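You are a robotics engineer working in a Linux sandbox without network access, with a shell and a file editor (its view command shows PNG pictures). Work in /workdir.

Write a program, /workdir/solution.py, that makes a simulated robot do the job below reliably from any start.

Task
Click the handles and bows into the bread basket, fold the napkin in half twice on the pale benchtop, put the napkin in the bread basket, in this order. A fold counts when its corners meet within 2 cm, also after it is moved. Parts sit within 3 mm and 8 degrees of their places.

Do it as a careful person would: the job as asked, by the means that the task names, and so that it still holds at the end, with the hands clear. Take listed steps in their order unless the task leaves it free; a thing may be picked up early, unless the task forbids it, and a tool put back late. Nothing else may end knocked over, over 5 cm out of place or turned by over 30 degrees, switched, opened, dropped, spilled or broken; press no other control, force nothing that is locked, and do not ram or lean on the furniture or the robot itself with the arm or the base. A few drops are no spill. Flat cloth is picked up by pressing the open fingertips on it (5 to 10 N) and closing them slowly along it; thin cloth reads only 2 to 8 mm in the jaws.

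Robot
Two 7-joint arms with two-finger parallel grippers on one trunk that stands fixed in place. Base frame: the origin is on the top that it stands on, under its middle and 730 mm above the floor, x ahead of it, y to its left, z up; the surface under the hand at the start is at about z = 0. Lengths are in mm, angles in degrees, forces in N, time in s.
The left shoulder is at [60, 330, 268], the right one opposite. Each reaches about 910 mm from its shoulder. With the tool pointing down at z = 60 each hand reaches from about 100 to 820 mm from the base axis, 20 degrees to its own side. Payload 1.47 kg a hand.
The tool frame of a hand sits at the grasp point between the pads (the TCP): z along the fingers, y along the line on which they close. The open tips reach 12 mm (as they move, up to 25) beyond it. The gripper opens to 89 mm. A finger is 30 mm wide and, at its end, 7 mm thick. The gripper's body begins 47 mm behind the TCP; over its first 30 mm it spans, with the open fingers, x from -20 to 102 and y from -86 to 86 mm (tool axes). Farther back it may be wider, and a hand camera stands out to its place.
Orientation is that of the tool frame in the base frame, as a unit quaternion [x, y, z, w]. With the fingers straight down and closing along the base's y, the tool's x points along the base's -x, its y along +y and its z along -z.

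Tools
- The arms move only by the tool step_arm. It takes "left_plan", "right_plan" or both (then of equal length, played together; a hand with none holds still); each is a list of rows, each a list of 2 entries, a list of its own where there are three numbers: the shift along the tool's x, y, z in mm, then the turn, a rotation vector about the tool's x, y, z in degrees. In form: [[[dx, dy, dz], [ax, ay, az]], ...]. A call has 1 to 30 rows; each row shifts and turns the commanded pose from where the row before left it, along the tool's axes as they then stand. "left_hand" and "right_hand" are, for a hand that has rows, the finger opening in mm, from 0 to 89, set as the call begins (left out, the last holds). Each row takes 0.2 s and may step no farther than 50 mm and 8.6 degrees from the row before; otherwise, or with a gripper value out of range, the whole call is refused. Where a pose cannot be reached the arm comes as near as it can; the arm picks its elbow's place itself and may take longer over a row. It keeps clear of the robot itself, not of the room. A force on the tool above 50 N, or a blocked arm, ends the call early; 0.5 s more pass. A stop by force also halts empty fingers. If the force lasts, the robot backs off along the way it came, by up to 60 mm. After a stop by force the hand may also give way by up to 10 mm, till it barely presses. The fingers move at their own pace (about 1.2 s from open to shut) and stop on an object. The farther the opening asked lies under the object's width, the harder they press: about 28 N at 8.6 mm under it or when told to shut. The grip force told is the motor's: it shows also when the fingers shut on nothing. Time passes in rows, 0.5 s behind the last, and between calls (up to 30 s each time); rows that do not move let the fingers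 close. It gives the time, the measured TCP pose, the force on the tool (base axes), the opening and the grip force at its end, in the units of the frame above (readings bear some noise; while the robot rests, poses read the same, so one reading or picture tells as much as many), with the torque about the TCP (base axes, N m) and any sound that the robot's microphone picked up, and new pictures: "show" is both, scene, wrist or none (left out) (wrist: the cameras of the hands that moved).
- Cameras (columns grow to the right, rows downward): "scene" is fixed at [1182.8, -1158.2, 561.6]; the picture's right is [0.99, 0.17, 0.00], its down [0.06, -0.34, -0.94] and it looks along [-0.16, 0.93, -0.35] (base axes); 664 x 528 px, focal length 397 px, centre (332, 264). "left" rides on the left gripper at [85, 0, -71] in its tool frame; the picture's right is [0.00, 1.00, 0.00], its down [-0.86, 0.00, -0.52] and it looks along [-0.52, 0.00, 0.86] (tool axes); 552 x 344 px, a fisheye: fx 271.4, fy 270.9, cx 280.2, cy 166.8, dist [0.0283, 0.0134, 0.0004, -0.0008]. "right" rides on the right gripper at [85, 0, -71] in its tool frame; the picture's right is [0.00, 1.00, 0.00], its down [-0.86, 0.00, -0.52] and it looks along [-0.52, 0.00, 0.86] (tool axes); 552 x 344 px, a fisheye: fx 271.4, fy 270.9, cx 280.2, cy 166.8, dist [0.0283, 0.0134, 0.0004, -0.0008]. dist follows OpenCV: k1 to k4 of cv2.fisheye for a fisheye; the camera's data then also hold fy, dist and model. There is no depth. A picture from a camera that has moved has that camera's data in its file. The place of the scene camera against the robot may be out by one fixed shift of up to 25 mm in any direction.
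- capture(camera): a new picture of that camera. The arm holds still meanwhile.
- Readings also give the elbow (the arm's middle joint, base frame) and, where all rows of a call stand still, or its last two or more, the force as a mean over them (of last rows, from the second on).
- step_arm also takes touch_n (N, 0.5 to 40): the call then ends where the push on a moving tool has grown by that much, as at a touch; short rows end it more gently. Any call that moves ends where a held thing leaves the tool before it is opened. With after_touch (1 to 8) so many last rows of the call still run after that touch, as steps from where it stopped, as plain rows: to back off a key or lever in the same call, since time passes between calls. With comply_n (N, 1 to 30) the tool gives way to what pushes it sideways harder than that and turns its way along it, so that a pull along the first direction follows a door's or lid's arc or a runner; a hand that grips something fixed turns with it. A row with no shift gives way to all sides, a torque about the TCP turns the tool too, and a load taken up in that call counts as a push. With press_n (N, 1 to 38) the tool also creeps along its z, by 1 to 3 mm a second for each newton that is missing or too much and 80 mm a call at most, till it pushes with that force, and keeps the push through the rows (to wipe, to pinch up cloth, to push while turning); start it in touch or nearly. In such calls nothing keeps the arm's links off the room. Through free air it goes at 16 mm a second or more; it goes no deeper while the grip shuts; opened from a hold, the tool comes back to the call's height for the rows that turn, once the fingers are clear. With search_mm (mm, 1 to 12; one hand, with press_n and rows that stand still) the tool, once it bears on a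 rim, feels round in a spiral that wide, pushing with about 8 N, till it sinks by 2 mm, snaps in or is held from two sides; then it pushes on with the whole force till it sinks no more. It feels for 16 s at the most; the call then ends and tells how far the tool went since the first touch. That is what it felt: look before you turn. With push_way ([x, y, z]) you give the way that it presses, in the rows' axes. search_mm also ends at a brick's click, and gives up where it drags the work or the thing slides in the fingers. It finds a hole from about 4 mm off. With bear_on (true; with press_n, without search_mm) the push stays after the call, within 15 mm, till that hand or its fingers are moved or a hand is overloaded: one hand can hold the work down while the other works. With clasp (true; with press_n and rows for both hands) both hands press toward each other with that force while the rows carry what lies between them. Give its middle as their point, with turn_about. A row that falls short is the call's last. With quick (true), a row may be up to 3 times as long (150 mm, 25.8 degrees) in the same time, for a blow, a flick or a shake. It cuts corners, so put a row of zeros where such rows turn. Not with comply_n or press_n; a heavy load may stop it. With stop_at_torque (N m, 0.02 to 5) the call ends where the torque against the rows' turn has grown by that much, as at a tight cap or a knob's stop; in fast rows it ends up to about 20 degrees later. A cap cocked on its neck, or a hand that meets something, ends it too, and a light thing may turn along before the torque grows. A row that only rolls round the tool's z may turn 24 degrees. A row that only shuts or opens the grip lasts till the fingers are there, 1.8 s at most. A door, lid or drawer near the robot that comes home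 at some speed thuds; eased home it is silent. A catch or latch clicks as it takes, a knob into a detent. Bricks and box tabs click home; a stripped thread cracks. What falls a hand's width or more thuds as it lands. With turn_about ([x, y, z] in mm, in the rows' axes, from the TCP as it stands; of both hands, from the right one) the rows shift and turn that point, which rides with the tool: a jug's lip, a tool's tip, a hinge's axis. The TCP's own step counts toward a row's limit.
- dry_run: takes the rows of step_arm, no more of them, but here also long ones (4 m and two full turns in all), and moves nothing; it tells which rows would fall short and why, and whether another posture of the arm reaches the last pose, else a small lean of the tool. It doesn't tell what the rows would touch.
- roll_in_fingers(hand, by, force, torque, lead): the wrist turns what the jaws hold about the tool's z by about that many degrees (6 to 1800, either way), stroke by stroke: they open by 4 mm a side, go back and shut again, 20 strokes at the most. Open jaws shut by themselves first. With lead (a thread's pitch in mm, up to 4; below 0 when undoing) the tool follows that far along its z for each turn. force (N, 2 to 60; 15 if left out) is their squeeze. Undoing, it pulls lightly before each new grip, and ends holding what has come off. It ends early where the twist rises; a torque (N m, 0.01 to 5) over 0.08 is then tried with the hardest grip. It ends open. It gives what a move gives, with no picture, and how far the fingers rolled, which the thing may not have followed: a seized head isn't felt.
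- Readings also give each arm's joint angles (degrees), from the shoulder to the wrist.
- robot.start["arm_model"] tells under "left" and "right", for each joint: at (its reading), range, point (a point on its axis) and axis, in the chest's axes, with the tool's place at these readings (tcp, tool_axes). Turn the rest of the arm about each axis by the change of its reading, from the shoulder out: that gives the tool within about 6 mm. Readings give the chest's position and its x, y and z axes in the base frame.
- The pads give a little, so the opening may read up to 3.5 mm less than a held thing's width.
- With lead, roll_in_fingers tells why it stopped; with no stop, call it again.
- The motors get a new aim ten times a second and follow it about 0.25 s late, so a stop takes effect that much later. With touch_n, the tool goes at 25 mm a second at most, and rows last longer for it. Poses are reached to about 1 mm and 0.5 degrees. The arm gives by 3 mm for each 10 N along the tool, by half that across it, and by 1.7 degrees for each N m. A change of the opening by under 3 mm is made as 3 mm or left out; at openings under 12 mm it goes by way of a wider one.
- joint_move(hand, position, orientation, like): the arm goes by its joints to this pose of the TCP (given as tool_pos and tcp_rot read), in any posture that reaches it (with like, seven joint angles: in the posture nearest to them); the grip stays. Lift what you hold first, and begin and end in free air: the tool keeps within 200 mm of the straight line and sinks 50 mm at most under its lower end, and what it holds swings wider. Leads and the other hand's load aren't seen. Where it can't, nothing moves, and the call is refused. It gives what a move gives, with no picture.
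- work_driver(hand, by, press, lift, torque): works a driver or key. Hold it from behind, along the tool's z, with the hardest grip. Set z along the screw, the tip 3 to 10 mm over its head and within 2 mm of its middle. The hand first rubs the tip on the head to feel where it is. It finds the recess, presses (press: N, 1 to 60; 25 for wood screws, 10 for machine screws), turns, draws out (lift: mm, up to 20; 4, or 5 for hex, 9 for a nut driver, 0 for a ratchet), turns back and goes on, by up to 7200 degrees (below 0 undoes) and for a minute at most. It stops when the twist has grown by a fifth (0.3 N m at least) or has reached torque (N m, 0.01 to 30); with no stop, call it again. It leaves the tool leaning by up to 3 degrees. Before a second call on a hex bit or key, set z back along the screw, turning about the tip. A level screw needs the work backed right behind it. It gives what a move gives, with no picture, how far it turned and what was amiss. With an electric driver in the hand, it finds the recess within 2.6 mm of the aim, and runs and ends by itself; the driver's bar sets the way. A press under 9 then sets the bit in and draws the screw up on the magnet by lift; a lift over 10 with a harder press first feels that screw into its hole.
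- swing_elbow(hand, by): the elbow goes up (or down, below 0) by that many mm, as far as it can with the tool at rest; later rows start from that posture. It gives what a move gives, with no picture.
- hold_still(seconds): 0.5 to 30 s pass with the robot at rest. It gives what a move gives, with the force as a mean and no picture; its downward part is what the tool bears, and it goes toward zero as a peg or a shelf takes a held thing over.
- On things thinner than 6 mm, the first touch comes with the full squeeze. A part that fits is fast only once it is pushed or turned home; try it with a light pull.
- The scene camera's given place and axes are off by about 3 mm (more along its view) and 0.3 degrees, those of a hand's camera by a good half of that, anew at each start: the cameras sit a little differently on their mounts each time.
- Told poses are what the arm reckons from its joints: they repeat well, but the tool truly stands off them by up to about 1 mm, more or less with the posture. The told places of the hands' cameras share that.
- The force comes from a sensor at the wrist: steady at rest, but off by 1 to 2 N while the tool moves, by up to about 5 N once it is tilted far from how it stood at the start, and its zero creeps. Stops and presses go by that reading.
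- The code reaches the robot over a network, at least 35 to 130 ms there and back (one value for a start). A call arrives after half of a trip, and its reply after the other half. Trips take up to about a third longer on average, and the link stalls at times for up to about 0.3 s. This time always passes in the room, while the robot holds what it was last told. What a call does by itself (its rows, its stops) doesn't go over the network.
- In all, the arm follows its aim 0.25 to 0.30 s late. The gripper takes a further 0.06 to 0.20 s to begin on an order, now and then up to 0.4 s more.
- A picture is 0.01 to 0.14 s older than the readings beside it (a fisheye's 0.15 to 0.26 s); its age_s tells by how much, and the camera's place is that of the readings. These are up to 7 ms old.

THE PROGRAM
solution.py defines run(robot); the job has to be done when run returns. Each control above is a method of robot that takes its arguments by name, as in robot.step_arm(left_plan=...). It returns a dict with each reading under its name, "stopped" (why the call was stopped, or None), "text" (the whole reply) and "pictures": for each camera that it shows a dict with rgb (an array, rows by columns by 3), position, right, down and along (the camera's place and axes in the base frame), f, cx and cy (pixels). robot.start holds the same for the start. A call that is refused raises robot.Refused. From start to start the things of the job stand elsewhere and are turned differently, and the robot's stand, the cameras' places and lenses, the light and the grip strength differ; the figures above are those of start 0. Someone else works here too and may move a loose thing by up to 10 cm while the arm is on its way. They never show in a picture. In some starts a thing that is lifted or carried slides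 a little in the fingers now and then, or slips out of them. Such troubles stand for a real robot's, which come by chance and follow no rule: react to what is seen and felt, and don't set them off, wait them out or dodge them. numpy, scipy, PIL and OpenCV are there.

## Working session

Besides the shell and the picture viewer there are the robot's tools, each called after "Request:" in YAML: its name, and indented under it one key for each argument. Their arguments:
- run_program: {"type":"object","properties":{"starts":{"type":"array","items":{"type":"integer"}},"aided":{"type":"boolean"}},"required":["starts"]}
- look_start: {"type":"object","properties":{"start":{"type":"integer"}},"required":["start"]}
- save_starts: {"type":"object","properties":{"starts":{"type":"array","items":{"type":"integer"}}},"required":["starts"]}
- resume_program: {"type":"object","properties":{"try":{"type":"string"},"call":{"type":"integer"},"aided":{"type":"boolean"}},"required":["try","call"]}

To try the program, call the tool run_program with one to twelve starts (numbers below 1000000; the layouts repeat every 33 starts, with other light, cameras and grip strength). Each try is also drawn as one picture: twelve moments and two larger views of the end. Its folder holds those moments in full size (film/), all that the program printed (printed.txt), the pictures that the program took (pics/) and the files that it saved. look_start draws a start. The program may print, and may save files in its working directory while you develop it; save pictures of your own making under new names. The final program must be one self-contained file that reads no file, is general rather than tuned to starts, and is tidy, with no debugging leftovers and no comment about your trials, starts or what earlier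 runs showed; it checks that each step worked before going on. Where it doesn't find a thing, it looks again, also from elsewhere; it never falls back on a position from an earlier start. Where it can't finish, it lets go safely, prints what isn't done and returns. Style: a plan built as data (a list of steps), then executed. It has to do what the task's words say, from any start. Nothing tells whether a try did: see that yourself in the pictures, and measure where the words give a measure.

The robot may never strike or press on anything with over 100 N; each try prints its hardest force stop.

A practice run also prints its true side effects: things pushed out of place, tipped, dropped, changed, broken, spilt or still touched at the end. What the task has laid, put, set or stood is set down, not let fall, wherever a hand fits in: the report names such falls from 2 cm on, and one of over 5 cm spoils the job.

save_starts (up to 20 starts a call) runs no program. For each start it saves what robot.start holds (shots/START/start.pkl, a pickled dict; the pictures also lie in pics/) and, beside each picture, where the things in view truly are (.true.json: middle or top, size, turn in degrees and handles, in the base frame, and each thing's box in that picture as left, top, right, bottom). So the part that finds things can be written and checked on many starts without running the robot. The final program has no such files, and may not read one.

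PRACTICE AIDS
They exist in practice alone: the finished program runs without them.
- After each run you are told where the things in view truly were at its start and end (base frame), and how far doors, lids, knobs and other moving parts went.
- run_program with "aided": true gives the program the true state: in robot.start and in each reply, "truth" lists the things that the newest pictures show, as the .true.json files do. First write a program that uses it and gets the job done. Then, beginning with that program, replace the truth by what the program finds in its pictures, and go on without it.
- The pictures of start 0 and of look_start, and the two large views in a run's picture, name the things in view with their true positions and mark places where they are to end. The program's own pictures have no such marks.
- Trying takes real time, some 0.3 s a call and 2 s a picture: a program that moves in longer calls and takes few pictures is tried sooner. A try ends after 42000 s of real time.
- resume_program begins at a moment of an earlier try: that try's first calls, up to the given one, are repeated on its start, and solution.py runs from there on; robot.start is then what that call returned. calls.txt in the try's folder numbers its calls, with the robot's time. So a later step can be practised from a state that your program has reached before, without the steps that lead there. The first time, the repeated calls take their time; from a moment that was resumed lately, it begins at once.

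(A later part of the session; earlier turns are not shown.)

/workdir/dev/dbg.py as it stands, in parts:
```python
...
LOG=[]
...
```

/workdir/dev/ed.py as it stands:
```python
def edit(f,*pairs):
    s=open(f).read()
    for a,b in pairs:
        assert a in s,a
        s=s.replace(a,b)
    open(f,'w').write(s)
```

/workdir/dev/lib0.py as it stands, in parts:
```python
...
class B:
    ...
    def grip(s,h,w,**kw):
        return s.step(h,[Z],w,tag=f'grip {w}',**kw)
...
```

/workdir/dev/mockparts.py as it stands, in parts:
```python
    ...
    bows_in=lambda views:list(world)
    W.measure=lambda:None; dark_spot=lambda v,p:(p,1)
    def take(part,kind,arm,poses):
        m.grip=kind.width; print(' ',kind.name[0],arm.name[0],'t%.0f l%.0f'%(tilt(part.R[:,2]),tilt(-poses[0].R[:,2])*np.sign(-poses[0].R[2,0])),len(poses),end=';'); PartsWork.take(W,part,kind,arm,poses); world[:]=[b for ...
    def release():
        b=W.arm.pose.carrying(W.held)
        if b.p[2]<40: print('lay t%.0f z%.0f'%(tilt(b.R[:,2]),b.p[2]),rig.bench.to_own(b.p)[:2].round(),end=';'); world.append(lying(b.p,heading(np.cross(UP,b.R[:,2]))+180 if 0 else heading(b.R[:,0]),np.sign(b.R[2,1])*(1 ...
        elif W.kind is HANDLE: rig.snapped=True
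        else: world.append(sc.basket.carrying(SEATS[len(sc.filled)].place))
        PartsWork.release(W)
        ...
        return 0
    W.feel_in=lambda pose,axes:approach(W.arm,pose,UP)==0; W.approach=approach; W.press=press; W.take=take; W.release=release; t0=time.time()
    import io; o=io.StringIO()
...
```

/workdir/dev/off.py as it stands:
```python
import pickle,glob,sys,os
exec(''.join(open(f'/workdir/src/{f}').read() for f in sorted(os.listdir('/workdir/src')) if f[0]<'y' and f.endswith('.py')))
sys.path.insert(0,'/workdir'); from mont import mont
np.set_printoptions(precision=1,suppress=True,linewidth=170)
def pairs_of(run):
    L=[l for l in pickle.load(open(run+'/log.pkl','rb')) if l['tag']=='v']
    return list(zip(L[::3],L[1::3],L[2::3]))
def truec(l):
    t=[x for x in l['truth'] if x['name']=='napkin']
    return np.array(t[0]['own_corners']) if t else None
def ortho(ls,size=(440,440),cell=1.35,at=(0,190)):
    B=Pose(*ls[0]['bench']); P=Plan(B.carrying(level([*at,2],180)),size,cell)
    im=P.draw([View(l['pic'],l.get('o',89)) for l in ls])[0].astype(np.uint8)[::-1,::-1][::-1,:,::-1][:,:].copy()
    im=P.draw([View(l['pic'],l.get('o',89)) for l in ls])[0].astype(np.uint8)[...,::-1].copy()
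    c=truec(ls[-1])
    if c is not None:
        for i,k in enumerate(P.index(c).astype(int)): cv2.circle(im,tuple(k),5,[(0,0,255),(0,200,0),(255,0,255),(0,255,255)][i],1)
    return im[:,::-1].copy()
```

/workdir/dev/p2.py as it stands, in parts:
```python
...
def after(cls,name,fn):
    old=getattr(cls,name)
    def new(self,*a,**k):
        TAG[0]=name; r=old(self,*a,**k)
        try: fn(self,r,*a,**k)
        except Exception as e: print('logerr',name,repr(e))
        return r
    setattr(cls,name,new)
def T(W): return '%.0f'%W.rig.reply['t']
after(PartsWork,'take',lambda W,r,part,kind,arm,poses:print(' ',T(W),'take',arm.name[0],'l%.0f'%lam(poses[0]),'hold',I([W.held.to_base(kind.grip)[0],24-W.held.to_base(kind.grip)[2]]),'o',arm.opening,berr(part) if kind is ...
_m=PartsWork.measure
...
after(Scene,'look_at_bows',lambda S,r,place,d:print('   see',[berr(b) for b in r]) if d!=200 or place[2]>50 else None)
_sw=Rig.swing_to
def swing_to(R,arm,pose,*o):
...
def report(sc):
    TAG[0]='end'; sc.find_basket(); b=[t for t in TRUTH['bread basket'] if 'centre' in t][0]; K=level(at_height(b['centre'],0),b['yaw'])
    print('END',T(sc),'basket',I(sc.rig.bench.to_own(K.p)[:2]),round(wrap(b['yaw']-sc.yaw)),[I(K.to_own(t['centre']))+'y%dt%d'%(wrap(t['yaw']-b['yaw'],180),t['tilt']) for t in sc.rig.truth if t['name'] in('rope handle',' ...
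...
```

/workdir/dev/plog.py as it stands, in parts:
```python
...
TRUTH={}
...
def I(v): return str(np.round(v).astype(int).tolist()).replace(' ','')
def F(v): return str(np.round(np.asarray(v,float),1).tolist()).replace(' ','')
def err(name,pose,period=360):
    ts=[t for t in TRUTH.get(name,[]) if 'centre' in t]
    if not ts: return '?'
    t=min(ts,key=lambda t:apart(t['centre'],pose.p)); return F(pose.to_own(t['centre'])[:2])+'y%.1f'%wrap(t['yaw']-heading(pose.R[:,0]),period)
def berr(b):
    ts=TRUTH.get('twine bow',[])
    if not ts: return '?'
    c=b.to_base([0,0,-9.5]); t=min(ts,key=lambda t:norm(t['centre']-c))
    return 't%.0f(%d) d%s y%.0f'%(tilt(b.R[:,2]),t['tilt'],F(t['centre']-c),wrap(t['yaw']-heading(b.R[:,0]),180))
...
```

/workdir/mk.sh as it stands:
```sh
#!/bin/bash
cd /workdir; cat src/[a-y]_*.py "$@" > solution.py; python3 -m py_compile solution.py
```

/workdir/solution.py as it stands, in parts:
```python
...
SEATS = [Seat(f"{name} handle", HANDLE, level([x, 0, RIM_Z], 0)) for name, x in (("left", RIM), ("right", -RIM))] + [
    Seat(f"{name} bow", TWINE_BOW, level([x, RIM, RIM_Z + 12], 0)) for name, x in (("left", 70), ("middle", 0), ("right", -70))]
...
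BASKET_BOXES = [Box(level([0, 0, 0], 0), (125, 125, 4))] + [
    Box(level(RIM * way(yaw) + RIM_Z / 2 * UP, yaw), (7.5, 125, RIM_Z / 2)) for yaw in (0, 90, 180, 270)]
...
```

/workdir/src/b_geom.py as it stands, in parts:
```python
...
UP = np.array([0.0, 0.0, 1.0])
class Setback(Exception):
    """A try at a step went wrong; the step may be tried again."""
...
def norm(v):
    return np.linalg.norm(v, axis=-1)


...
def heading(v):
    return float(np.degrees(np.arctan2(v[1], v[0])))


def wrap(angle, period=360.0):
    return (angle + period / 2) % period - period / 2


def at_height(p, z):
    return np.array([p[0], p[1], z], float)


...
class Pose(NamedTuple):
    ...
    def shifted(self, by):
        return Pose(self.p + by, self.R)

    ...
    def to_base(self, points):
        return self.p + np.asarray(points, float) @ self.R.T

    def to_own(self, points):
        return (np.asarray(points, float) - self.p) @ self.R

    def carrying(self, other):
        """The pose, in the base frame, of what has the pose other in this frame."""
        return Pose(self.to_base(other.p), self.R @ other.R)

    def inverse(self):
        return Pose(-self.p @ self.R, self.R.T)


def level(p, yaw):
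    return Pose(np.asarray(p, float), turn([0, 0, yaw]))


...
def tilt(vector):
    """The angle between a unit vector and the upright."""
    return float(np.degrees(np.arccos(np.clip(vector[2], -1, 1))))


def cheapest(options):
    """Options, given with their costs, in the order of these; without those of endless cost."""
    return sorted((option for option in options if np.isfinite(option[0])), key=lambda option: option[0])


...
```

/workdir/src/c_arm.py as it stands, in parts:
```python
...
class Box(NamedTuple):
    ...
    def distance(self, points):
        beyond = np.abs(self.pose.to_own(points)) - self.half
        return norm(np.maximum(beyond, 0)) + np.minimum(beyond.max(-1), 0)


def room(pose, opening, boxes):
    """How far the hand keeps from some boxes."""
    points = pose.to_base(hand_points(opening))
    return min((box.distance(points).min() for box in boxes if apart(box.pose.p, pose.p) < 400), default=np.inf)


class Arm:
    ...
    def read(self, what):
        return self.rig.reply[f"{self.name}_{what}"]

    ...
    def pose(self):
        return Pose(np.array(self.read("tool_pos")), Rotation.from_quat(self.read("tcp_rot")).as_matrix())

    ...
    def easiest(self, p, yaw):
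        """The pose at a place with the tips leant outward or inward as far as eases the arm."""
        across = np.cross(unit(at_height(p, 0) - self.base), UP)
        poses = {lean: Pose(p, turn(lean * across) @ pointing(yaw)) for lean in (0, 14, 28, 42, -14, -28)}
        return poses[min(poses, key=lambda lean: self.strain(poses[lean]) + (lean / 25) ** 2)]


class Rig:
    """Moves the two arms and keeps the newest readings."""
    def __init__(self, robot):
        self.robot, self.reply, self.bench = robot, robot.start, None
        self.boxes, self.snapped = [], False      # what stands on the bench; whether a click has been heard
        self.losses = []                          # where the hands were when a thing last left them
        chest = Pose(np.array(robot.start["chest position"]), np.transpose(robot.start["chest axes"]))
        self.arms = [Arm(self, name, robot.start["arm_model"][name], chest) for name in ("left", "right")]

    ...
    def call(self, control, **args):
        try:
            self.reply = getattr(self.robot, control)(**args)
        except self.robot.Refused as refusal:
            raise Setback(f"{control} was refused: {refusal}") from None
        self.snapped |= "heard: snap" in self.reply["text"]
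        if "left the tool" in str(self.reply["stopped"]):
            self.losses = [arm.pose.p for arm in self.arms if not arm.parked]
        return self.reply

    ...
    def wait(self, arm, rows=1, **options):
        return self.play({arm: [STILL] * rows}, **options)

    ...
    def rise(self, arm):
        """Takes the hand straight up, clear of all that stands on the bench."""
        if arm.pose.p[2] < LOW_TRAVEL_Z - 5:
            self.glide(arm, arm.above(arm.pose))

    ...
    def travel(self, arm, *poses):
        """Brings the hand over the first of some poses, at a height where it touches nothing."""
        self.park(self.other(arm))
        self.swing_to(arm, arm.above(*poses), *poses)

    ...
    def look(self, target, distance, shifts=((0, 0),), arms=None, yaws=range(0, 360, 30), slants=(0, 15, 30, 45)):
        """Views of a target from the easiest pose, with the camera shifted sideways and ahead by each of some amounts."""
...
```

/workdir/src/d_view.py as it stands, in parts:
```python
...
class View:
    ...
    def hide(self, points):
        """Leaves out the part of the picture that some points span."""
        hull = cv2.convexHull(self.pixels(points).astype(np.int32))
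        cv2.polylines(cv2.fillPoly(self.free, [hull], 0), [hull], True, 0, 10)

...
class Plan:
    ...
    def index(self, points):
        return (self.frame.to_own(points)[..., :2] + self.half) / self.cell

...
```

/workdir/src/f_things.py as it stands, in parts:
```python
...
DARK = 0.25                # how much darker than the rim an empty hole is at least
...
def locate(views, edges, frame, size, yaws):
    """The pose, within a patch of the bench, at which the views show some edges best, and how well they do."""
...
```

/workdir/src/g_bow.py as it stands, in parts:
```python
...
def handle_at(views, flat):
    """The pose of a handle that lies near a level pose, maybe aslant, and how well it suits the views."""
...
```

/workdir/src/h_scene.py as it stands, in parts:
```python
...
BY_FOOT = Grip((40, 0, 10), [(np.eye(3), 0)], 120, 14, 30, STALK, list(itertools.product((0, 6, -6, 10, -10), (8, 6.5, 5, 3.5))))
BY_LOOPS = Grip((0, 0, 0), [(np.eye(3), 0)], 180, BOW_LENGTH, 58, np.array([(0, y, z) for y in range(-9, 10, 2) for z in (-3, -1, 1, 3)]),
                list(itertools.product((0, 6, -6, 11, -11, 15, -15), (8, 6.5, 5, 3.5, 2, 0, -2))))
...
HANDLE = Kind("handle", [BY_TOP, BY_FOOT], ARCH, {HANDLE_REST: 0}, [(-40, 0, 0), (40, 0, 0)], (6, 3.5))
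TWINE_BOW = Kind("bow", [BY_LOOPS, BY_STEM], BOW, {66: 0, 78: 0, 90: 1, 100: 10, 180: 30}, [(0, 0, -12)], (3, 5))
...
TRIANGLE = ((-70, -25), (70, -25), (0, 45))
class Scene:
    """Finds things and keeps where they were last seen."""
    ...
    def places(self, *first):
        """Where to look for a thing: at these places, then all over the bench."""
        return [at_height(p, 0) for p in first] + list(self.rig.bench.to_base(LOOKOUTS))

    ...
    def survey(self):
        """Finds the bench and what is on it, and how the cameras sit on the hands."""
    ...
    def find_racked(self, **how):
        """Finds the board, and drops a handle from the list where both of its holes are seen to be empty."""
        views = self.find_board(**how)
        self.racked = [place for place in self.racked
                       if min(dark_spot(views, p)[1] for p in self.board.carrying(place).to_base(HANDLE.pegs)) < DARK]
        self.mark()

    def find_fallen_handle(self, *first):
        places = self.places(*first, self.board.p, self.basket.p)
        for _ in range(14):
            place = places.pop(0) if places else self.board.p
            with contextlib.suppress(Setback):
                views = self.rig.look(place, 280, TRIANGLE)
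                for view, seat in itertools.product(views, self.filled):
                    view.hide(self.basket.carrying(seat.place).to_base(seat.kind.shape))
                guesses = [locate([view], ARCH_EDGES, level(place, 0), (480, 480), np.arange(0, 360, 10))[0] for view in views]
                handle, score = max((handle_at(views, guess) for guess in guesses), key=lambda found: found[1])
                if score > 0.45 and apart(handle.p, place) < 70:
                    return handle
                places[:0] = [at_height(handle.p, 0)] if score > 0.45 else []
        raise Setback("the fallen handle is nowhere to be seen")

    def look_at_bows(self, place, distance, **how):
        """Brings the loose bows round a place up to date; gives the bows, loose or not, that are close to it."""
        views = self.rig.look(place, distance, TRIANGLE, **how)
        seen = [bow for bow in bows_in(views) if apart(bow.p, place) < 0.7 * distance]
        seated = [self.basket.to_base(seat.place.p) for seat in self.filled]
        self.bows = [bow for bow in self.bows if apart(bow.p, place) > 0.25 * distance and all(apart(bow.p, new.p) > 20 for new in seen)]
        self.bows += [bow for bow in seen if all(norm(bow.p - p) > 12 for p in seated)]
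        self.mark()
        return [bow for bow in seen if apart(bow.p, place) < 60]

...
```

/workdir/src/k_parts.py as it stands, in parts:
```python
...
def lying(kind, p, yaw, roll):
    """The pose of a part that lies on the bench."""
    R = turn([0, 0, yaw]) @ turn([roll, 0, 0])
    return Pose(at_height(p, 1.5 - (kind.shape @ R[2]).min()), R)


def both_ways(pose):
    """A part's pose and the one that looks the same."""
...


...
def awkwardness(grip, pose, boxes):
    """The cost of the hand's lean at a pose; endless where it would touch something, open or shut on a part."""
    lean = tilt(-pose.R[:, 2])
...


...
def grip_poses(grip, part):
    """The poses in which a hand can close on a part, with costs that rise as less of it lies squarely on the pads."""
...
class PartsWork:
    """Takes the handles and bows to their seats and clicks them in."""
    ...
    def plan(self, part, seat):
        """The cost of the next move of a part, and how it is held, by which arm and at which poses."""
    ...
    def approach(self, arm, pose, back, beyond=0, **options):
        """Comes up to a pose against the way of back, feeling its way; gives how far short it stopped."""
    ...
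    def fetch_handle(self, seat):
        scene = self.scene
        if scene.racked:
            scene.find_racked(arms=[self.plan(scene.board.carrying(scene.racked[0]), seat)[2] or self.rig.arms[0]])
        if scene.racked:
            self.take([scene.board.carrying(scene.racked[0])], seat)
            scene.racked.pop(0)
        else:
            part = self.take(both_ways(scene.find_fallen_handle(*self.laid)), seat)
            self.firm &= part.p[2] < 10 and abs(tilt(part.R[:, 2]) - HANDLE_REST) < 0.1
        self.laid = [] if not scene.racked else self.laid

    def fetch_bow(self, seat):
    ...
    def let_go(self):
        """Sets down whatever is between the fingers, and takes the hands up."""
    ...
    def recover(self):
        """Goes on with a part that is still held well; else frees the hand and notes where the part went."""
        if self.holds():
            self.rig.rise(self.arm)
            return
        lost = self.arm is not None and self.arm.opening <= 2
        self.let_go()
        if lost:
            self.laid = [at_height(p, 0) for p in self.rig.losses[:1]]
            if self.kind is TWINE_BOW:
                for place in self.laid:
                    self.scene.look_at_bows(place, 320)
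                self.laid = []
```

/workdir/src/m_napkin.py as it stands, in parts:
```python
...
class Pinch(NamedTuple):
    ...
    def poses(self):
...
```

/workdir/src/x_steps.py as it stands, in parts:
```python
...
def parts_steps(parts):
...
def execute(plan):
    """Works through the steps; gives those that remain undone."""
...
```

```bash
cd /workdir && cat > /tmp/e.py <<'E'
exec(open('dev/ed.py').read())
edit('src/c_arm.py',("self.losses = [arm.pose.p for arm in self.arms if not arm.parked]","self.losses = [at_height(arm.pose.p, 0) for arm in self.arms if not arm.parked]"),
("# where the hands were when a thing last left them","# the places under the hands when a thing last left them"))
edit('src/h_scene.py',("to_base(HANDLE.pegs)) < DARK]","to_base(HANDLE.pegs)) < 2 * DARK]"),
('''        for _ in range(14):
            place = places.pop(0) if places else self.board.p
''','''        for place in itertools.islice(places, 14):
'''),
('''                places[:0] = [at_height(handle.p, 0)] if score > 0.45 else []
        raise Setback("the fallen''','''                if score > 0.45:
                    return self.find_fallen_handle(handle.p)
        raise Setback("the fallen'''))
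s=open('src/h_scene.py').read()
a=s.index('    def find_fallen_handle'); b=s.index('    def look_at_bows')
s=s[:a]+'''    def fallen_handle_near(self, place, distance):
        views = self.rig.look(place, distance, TRIANGLE)
        for view, seat in itertools.product(views, self.filled):
            view.hide(self.basket.carrying(seat.place).to_base(seat.kind.shape))
        guesses = [locate([view], ARCH_EDGES, level(place, 0), (560, 560), np.arange(0, 360, 10))[0] for view in views]
        handle, score = max((handle_at(views, guess) for guess in guesses), key=lambda found: found[1])
        if score < 0.4:
            raise Setback("no handle lies there")
        return handle

    def find_fallen_handle(self, *first):
        for place in self.places(*first, self.board.p, self.basket.p):
            with contextlib.suppress(Setback):
                return self.fallen_handle_near(at_height(self.fallen_handle_near(place, 310).p, 0), 230)
        raise Setback("the fallen handle is nowhere to be seen")

'''+s[b:]
open('src/h_scene.py','w').write(s)
edit('src/k_parts.py',('''            self.firm &= part.p[2] < 10 and abs(tilt(part.R[:, 2]) - HANDLE_REST) < 0.1
        self.laid = [] if not scene.racked else self.laid
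''','''            self.firm &= part.p[2] < 11 and abs(tilt(part.R[:, 2]) - HANDLE_REST) < 0.1      # only flat on the bench is it seen well
            self.laid = []
'''),
('''        lost = self.arm is not None and self.arm.opening <= 2
        self.let_go()
        if lost:
            self.laid = [at_height(p, 0) for p in self.rig.losses[:1]]
            if self.kind is TWINE_BOW:
                for place in self.laid:
                    self.scene.look_at_bows(place, 320)
                self.laid = []
''','''        if self.arm is not None:
            self.laid = self.rig.losses[:1]
        self.let_go()
'''),
('''            self.rig.rise(self.arm)
            return
        if self.arm is not None:
            self.laid = self.rig.losses[:1]
        self.let_go()
''','''            self.rig.rise(self.arm)
        else:
            self.laid = self.laid if self.arm is None else self.rig.losses[:1]
            self.let_go()
'''))
s=open('dev/plog.py').read()
a=s.index("after(PartsWork,'take'"); b=s.index("_sw=Rig.swing_to")
s=s[:a]+'''def herr(h):
    ts=TRUTH.get('rope handle',[]); c=h.to_base([0,0,21.5]); t=min(ts,key=lambda t:norm(t['centre']-c))
    return 't%.0f(%d) d%s y%.0f at%s'%(tilt(h.R[:,2]),t['tilt'],F(t['centre']-c),wrap(t['yaw']+90-heading(h.R[:,0]),180),I(t['centre']))
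def gname(g): return [k for k in ('BY_TOP','BY_FOOT','BY_LOOPS','BY_STEM') if globals()[k] is g][0][3:].lower()
after(PartsWork,'take',lambda W,part,parts,seat:print(' ',T(W),'take',gname(W.grip),W.arm.name[0],'l%.0f'%lam(W.arm.pose),'hold',I([W.held.to_base(W.grip.point)[0],24-W.held.to_base(W.grip.point)[2]]),'o',W.arm.opening,berr(part) if W.kind is not HANDLE else herr(part) if W.grip is BY_FOOT else '','firm'*int(W.firm)))
_m=PartsWork.measure
def measure(W):
    h=W.held; TAG[0]='measure'; _m(W)
    try:
        if W.grip is BY_LOOPS: LOG[-1].update(prior=tuple(h),held=tuple(W.held)); print('   measure',F(W.held.p-h.p),berr(W.arm.pose.carrying(W.held)),'firm'*int(W.firm))
    except Exception as e: print('logerr measure',repr(e))
PartsWork.measure=measure
after(PartsWork,'approach',lambda W,r,arm,pose,back,**k:print('    approach l%.0f short %.1f'%(lam(pose),r),'t%.0f'%tilt(arm.pose.carrying(W.held).R[:,2]) if W.arm else '') if abs(r)>1.5 or 'beyond' in k else None)
after(PartsWork,'lay',lambda W,r,*st:print('   laid',W.laid and I(W.rig.bench.to_own(W.laid[0])[:2])))
_f=PartsWork.feel_in
def feel_in(W,pose,seat):
    g=W.rig.glide; Z=[]; axes=(W.scene.basket.R@seat.place.R).T[:2]
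    def glide(arm,*p,**k):
        r=g(arm,*p,**k)
        if k.get('touch_n')==4: Z.append(np.r_[axes@(arm.pose.p-pose.p),arm.pose.p[2]-pose.p[2]])
        return r
    W.rig.glide=glide
    try: return _f(W,pose,seat)
    finally:
        del W.rig.glide; OUT.setdefault('dabs',[]).append((seat.name,Z))
        try: print('   dabs',T(W),len(Z),' '.join(F(z) for z in Z[:2]+Z[2:][-3:]),'o',W.arm.opening,'basket',err('bread basket',W.scene.basket))
        except Exception as e: print('logerr dabs',repr(e))
PartsWork.feel_in=feel_in
after(PartsWork,'press',lambda W,r,arm,*p:print('   pressed',p[-1],T(W),W.rig.snapped,'dz %.1f'%(arm.pose.carrying(W.held).p[2]-46) if W.arm else 'z %.0f'%arm.pose.p[2]))
after(Scene,'look_at_bows',lambda S,r,place,d:print('   see',[berr(b) for b in r]) if d!=200 or place[2]>50 else None)
after(Scene,'fallen_handle_near',lambda S,r,place,d:print('   fallen',d,herr(r)))
'''+s[b:]
open('dev/plog.py','w').write(s)
edit('dev/mockparts.py',
('''    def take(part,kind,arm,poses):
        m.grip=kind.width; print(' ',kind.name[0],arm.name[0],'t%.0f l%.0f'%(tilt(part.R[:,2]),tilt(-poses[0].R[:,2])*np.sign(-poses[0].R[2,0])),len(poses),end=';'); PartsWork.take(W,part,kind,arm,poses); world[:]=[b for b in world if b is not part]
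''','''    fallen=[lying(HANDLE,rig.bench.to_base([np.random.uniform(-550,150),np.random.uniform(260,380),0]),np.random.uniform(0,360),93).shifted(-1.5*UP)]; sc.racked=sc.racked[:1]
    sc.find_fallen_handle=lambda *a:fallen[0]
    def take(parts,seat):
        p=min([W.plan(q,seat) for q in parts],key=lambda o:o[0]); m.grip=p[1].width if p[1] else 0
        part=PartsWork.take(W,parts,seat); print(' ',seat.kind.name[0],W.arm.name[0],'t%.0f l%.0f'%(tilt(part.R[:,2]),tilt(-W.arm.pose.R[:,2])*np.sign(-W.arm.pose.R[2,0])),int(W.firm),end=';'); world[:]=[b for b in world if b is not part]; return part
'''),
("dark_spot=lambda v,p:(p,1)","dark_spot=lambda v,p:(p,0.4)"),
("        if b.p[2]<40: print(","        if b.p[2]<40 and W.kind is HANDLE: print('layh',rig.bench.to_own(b.p).round(),end=';'); fallen[0]=lying(HANDLE,b.p,heading(b.R[:,0]),np.sign(b.R[2,1])*93).shifted(-1.5*UP)\n        elif b.p[2]<40: print("),
("lying(b.p,heading(np","lying(TWINE_BOW,b.p,heading(np"),
("W.feel_in=lambda pose,axes:approach(W.arm,pose,UP)==0","W.feel_in=lambda pose,seat:(approach(W.arm,pose,UP),setattr(rig,'snapped',W.kind is HANDLE))"))
E
python3 /tmp/e.py; cat > dev/p3.py <<'E'
@logged
def run(robot):
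    rig=Rig(robot); sc=Scene(rig); TAG[0]='survey'; sc.survey(); W=PartsWork(sc); rng=np.random.default_rng(int(abs(robot.start['pictures']['left']['rgb'].astype(int).sum())))
    fetch=W.fetch_handle; n=[0]; k=rng.integers(1,3)
    def fetch_handle(seat):
        fetch(seat); n[0]+=1
        if n[0]==k:
            arm=W.arm; f=rng.choice([0,0.3,0.6,1.0]); p=sc.board.p*(1-f)+sc.basket.p*f
            if f: rig.travel(arm,arm.easiest(at_height(p,220),heading(p-arm.base)))
            rig.wait(arm,2,opening=40); rig.wait(arm,1,opening=0); rig.losses=[at_height(arm.pose.p,0)]; print('DROP',f)
    W.fetch_handle=fetch_handle
    left=execute(parts_steps(W)); report(sc)
E
./mk.sh dev/dbg.py dev/plog.py dev/p3.py; (python3 dev/mockparts.py 0 4 14 17 18 20 & python3 dev/mockparts.py 1 2 19 30 32 7; wait) 2>&1 | cut -c1-420
```

```text
Traceback (most recent call last):
  File "/workdir/dev/mockparts.py", line 28, in <module>
    with contextlib.redirect_stdout(o): left=execute(parts_steps(W))
                                             ~~~~~~~^^^^^^^^^^^^^^^^
  File "<string>", line 1938, in execute
  File "<string>", line 1510, in click_in
  File "<string>", line 1491, in set_in
  File "<string>", line 1474, in fetch_handle
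  File "<string>", line 1137, in find_fallen_handle
  File "<string>", line 1129, in fallen_handle_near
  File "<string>", line 1129, in <genexpr>
  File "<string>", line 946, in handle_at
  File "<string>", line 946, in <genexpr>
  File "<string>", line 941, in fit
  File "<string>", line 941, in <lambda>
  File "<string>", line 757, in agreement
AttributeError: 'NoneType' object has no attribute 'sample'
Traceback (most recent call last):
  File "/workdir/dev/mockparts.py", line 28, in <module>
    with contextlib.redirect_stdout(o): left=execute(parts_steps(W))
                                             ~~~~~~~^^^^^^^^^^^^^^^^
  File "<string>", line 1938, in execute
  File "<string>", line 1510, in click_in
  File "<string>", line 1491, in set_in
  File "<string>", line 1474, in fetch_handle
  File "<string>", line 1137, in find_fallen_handle
  File "<string>", line 1129, in fallen_handle_near
  File "<string>", line 1129, in <genexpr>
  File "<string>", line 946, in handle_at
  File "<string>", line 946, in <genexpr>
  File "<string>", line 941, in fit
  File "<string>", line 941, in <lambda>
  File "<string>", line 757, in agreement
AttributeError: 'NoneType' object has no attribute 'sample'Traceback (most recent call last):
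  File "/tmp/e.py", line 61, in <module>
    a=s.index("after(PartsWork,'take'"); b=s.index("_sw=Rig.swing_to")
ValueError: substring not found
```

```bash
cd /workdir && python3 - <<'E'
s=open('/tmp/e.py').read()
s="exec(open('dev/ed.py').read())\n"+s[s.index("s=open('dev/plog.py').read()"):].replace("s=open('dev/plog.py').read()","s=open('dev/p2.py').read(); s=s[:s.index('@logged')]").replace("open('dev/plog.py','w')","open('dev/plog2.py','w')")
exec(s)
E
./mk.sh dev/dbg.py dev/plog.py dev/plog2.py dev/p3.py; tail -22 dev/plog2.py | cut -c1-150 | head -12; (python3 dev/mockparts.py 0 4 14 17 18 20 & python3 dev/mockparts.py 1 2 19 30 32 7; wait) 2>&1 | cut -c1-420 | tail -20
```

```text
    def glide(arm,*p,**k):
        r=g(arm,*p,**k)
        if k.get('touch_n')==4: Z.append(np.r_[axes@(arm.pose.p-pose.p),arm.pose.p[2]-pose.p[2]])
        return r
    W.rig.glide=glide
    try: return _f(W,pose,seat)
    finally:
        del W.rig.glide; OUT.setdefault('dabs',[]).append((seat.name,Z))
        try: print('   dabs',T(W),len(Z),' '.join(F(z) for z in Z[:2]+Z[2:][-3:]),'o',W.arm.opening,'basket',err('bread basket',W.scene.basket))
        except Exception as e: print('logerr dabs',repr(e))
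PartsWork.feel_in=feel_in
after(PartsWork,'press',lambda W,r,arm,*p:print('   pressed',p[-1],T(W),W.rig.snapped,'dz %.1f'%(arm.pose.carrying(W.held).p[2]-46) if W.arm else 'z %
  h r t0 l30 1; setback (click in the right handle): no hand gets at the handle setback (click in the right handle): no hand gets at the handle setback (click in the right handle): no hand gets at the handle setback (click in the right handle): no hand gets at the handle setback (click in the right handle): no hand gets at the handle setback (click in the right handle): no hand gets at the handle setback (click in th
  h r t0 l30 1;   h r t93 l-3 0;layh [ 80. 160.   9.];  h r t93 l-3 0;layh [ 80. 160.   9.];  h r t93 l-3 0;layh [ 80. 160.   9.];  h r t93 l-3 0;layh [ 80. 160.   9.];setback (click in the right handle): no grip is found for the right handle   h r t93 l-3 0;layh [ 80. 160.   9.];  h r t93 l-3 0;layh [ 80. 160.   9.];  h r t93 l-3 0;layh [ 80. 160.   9.];  h r t93 l-3 0;layh [ 80. 160.   9.];setback (click in the rig
  h l t0 l0 1;   h l t93 l3 0;layh [-360.  400.    9.];  h l t93 l3 0;layh [-360.  400.    9.];  h l t93 l3 0;layh [-360.  400.    9.];  h l t93 l3 0;layh [-360.  400.    9.];setback (click in the right handle): no grip is found for the right handle   h l t93 l3 0;layh [-360.  400.    9.];  h l t93 l3 0;layh [-360.  400.    9.];  h l t93 l3 0;layh [-360.  400.    9.];  h l t93 l3 0;layh [-360.  400.    9.];setback (c
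  h r t0 l0 1;   h l t93 l13 0;layh [ 80. 120.   9.];  h l t93 l3 0;layh [ 80. 120.   9.];  h l t93 l3 0;layh [ 80. 120.   9.];  h l t93 l3 0;layh [ 80. 120.   9.];setback (click in the right handle): no grip is found for the right handle   h l t93 l3 0;layh [ 80. 120.   9.];  h l t93 l3 0;layh [ 80. 120.   9.];  h l t93 l3 0;layh [ 80. 120.   9.];  h l t93 l3 0;layh [ 80. 120.   9.];setback (click in the right handl
  h r t0 l20 1; setback (click in the right handle): no hand gets at the handle setback (click in the right handle): no hand gets at the handle setback (click in the right handle): no hand gets at the handle setback (click in the right handle): no hand gets at the handle setback (click in the right handle): no hand gets at the handle setback (click in the right handle): no hand gets at the handle setback (click in th
  h r t0 l0 1;   h r t93 l13 0;layh [120. 200.   9.];  h l t93 l-3 0;layh [120. 200.   9.];  h l t93 l-3 0;layh [120. 200.   9.];  h l t93 l-3 0;layh [120. 200.   9.];setback (click in the right handle): no grip is found for the right handle   h l t93 l-3 0;layh [120. 200.   9.];  h l t93 l-3 0;layh [120. 200.   9.];  h l t93 l-3 0;layh [120. 200.   9.];  h l t93 l-3 0;layh [120. 200.   9.];setback (click in the righ
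  h r t0 l0 1;   h r t93 l-13 0;layh [ 80. 160.   9.];  h l t93 l-3 0;layh [ 80. 160.   9.];  h l t93 l-3 0;layh [ 80. 160.   9.];  h l t93 l-3 0;layh [ 80. 160.   9.];setback (click in the right handle): no grip is found for the right handle   h l t93 l-3 0;layh [ 80. 160.   9.];  h l t93 l-3 0;layh [ 80. 160.   9.];  h l t93 l-3 0;layh [ 80. 160.   9.];  h l t93 l-3 0;layh [ 80. 160.   9.];setback (click in the rig
  h l t0 l0 1;   h r t93 l17 0;layh [-360.  320.    9.];  h l t93 l-3 0;layh [-360.  360.    9.];  h l t93 l3 0;layh [-360.  360.    9.];  h l t93 l3 0;layh [-360.  360.    9.];setback (click in the right handle): no grip is found for the right handle   h l t93 l3 0;layh [-360.  360.    9.];  h l t93 l3 0;layh [-360.  360.    9.];  h l t93 l3 0;layh [-360.  360.    9.];  h l t93 l3 0;layh [-360.  360.    9.];setback 
  h r t0 l30 1;   h r t93 l-3 0;layh [-120.  320.    9.];  h l t93 l3 0;layh [240. 480.   9.];  h l t93 l3 0;layh [240. 480.   9.];  h l t93 l3 0;layh [240. 480.   9.];setback (click in the right handle): no grip is found for the right handle   h l t93 l3 0;layh [240. 480.   9.];  h l t93 l3 0;layh [240. 480.   9.];  h l t93 l3 0;layh [240. 480.   9.];  h l t93 l3 0;layh [240. 480.   9.];setback (click in the right h
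17 left 4 t 1204 calls 667 cpu 33
  h r t0 l0 1;   h l t93 l7 0;layh [-40. 120.   9.];  h l t93 l-3 0;layh [-40. 120.   9.];  h l t93 l-3 0;layh [-40. 120.   9.];  h l t93 l-3 0;layh [-40. 120.   9.];setback (click in the right handle): no grip is found for the right handle   h l t93 l-3 0;layh [-40. 120.   9.];  h l t93 l-3 0;layh [-40. 120.   9.];  h l t93 l-3 0;layh [-40. 120.   9.];  h l t93 l-3 0;layh [-40. 120.   9.];setback (click in the right
  h r t0 l20 1;   h r t93 l23 0;layh [-160.  280.    9.];  h l t93 l3 0;layh [120. 200.   9.];  h l t93 l3 0;layh [120. 200.   9.];  h l t93 l3 0;layh [120. 200.   9.];setback (click in the right handle): no grip is found for the right handle   h l t93 l3 0;layh [120. 200.   9.];  h l t93 l3 0;layh [120. 200.   9.];  h l t93 l3 0;layh [120. 200.   9.];  h l t93 l3 0;layh [120. 200.   9.];setback (click in the right h
```

```bash
cd /workdir && cat > /tmp/a.py <<'E'
exec(open('dev/off.py').read())
part=lying(HANDLE,np.array([0,0,0.]),0,93).shifted(-1.5*UP); print(part.p)
basket=level([1000,0,0],0); boxes=[Box(basket.carrying(b.pose),b.half) for b in BASKET_BOXES]; T=basket.carrying(SEATS[0].place)
for cost,pose in cheapest(grip_poses(BY_FOOT,part)):
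    a=awkwardness(BY_FOOT,pose,()); held=pose.inverse().carrying(part)
    if np.isfinite(a) and tilt(-T.R@held.R[2])<63:
        g=held.to_base(BY_FOOT.point)
        print(round(cost,1),'lean',round(tilt(-pose.R[:,2])),round(tilt(-T.R@held.R[2])),'hold',round(g[0]),round(25.4-g[2],1),[round(float(room(t.carrying(held.inverse()),30,boxes)),1) for t in both_ways(T)])
E
python3 /tmp/a.py
```

```text
[0.  0.  7.8]
0.4 lean 33 60 hold 10 3.6 [-1.5, -1.5]
0.4 lean 33 60 hold -10 3.6 [-1.5, -1.5]
0.9 lean 53 40 hold -10 3.6 [1.2, 1.2]
0.9 lean 43 50 hold -10 3.6 [0.3, 0.3]
6.4 lean 33 62 hold 10 3.6 [-5.6, -5.6]
6.4 lean 43 53 hold -10 3.6 [-3.9, -3.9]
6.4 lean 33 62 hold -10 3.6 [-5.6, -5.6]
6.4 lean 33 62 hold 10 3.6 [-5.6, -5.6]
6.4 lean 43 53 hold -10 3.6 [-3.9, -3.9]
6.4 lean 33 62 hold -10 3.6 [-5.6, -5.6]
6.9 lean 53 44 hold -10 3.6 [-2.2, -2.2]
6.9 lean 53 44 hold -10 3.6 [-2.2, -2.2]
```

```bash
cd /workdir && sed -i 's/BY_FOOT = Grip((40, 0, 10), \[(np.eye(3), 0)\], 120, 14, 30, STALK, .*/BY_FOOT = Grip((40, 0, 12), [(np.eye(3), 0)], 120, 14, 30, STALK, [(0, 6), (10, 4), (-10, 4), (0, 3)])/' src/h_scene.py && python3 /tmp/a.py | head -5; python3 - <<'E'
exec(open('/workdir/dev/ed.py').read())
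edit('/workdir/dev/mockparts.py',("    sc.find_fallen_handle=","    while min(b.distance(fallen[0].p) for b in rig.boxes)<65: fallen[0]=lying(HANDLE,rig.bench.to_base([np.random.uniform(-550,150),np.random.uniform(60,380),0]),np.random.uniform(0,360),93).shifted(-1.5*UP)\n    sc.find_fallen_handle="))
E
(python3 dev/mockparts.py 0 4 14 17 18 20 & python3 dev/mockparts.py 1 2 19 30 32 7; wait) 2>&1 | awk '{print substr($0,1,190) " ... " substr($0,length($0)-35)}' | tail -20
```

```text
[0.  0.  7.8]
0.4 lean 33 60 hold 10 4.1 [-1.9, -1.9]
0.4 lean 43 50 hold -10 4.1 [1.0, 1.0]
0.4 lean 33 60 hold -10 4.1 [-1.9, -1.9]
0.9 lean 53 40 hold -10 4.1 [2.8, 2.8]
  h r t0 l30 1;   h r t93 l-53 1;   b r t52 l-34 1;   b r t90 l-50 1;   b r t180 l30 0;lay t90 z24 [-320.  360.];  b r t90 l-60 1; 0 left 0 t 336 calls 201 cpu 23 ... 0 1; 0 left 0 t 336 calls 201 cpu 23
  h r t0 l0 1;   h r t93 l-53 1;   b r t90 l-50 1;   b l t103 l25 0;lay t78 z11 [120. 320.];  b r t66 l-36 1;   b r t90 l20 0;lay t78 z11 [-520.  320.];  b r t66 l-36 1; 4 left 0 t 376 calls ... 6 1; 4 left 0 t 376 calls 225 cpu 25
  h r t0 l0 1;   h r t93 l-53 1;   b l t90 l-40 1;   b r t50 l-33 1;   b r t180 l-60 0;lay t90 z23 [-520.  480.];  b r t90 l-60 1; 14 left 0 t 338 calls 202 cpu 23 ...  1; 14 left 0 t 338 calls 202 cpu 23
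  h l t0 l0 1;   h l t93 l7 0;AP left [-400.  351.   31.] 7 1.1277962038103322 1.4166858713082147 layh [520. 240.   9.];  h l t93 l-53 1;   b l t0 l0 1;   b l t90 l-30 1;   b l t90 l-40 1; 1 ...  1; 17 left 0 t 332 calls 198 cpu 27
  h r t0 l0 1;   h r t93 l-53 1;   b l t90 l-20 0;lay t78 z11 [ 80. 160.];  b r t66 l-46 1;   b r t90 l-30 0;lay t78 z11 [-520.  360.];  b r t66 l-46 1;   b r t90 l20 0;lay t66 z14 [-520.  3 ...  1; 18 left 0 t 414 calls 246 cpu 32
  h r t0 l20 1;   h l t93 l-53 1;   b r t0 l20 1;   b r t49 l20 1;   b r t98 l-49 1; 20 left 0 t 310 calls 185 cpu 27 ...  1; 20 left 0 t 310 calls 185 cpu 27
  h r t0 l30 1;   h r t93 l3 0;layh [ 80. 120.   9.];  h r t93 l-53 1;   b r t90 l-60 1;   b r t91 l-9 0;lay t78 z11 [-320.  360.];  b r t66 l-46 1;   b r t180 l-60 0;lay t90 z23 [-440.  400 ... 0 1; 1 left 0 t 403 calls 238 cpu 27
  h r t0 l30 1;   h l t93 l-53 1;   b r t0 l0 1;   b r t91 l-41 1;   b r t90 l-40 1; 2 left 0 t 309 calls 184 cpu 26 ... 0 1; 2 left 0 t 309 calls 184 cpu 26
  h l t0 l0 1;   h r t93 l27 0;layh [-240.  360.    9.];  h l t93 l3 0;layh [-360.  400.    9.];  h l t93 l-53 1;   b l t105 l-56 1;   b r t90 l20 0;lay t78 z11 [-240.  360.];  b l t66 l-16  ...  1; 19 left 0 t 436 calls 257 cpu 28
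  h r t0 l0 1;   h r t93 l27 0;layh [ 80. 120.   9.];  h l t93 l-53 1;   b r t90 l-60 1;   b r t90 l10 0;lay t78 z11 [-520.  480.];  b r t66 l-46 1;   b r t180 l-60 0;lay t90 z23 [-520.  480 ...  1; 30 left 0 t 404 calls 239 cpu 26
  h r t0 l20 1;   h r t93 l-53 1;   b l t91 l-11 0;lay t66 z13 [520. 160.];  b l t66 l-26 1;   b r t97 l-49 1;   b r t90 l0 0;lay t78 z12 [120. 400.];  b r t66 l-46 1; 32 left 0 t 380 calls  ...  1; 32 left 0 t 380 calls 225 cpu 31
  h r t0 l30 1;   h r t93 l-53 1;   b r t90 l-40 1;   b r t90 l20 0;lay t78 z11 [-320.  360.];  b r t66 l-46 1;   b r t53 l14 0;lay t66 z19 [-320.  360.];  b r t66 l-46 1; 7 left 0 t 370 cal ... 6 1; 7 left 0 t 370 calls 222 cpu 27
```

```bash
cd /workdir && cat > dev/undef.py <<'E'
import sys,dis,builtins,types
src=open(sys.argv[1] if len(sys.argv)>1 else '/workdir/solution.py').read(); g={}; c=compile(src,'s','exec'); exec(c,g)
def walk(c):
    for i in dis.get_instructions(c):
        if i.opname=='LOAD_GLOBAL' and i.argval not in g and not hasattr(builtins,i.argval): print('UNDEFINED',i.argval,c.co_name,i.positions.lineno)
    for k in c.co_consts:
        if isinstance(k,types.CodeType): walk(k)
walk(c); print('checked')
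E
echo 'python3 dev/undef.py' >> mk.sh; ./mk.sh dev/dbg.py dev/plog.py dev/plog2.py dev/p3.py
```

```text
checked
```

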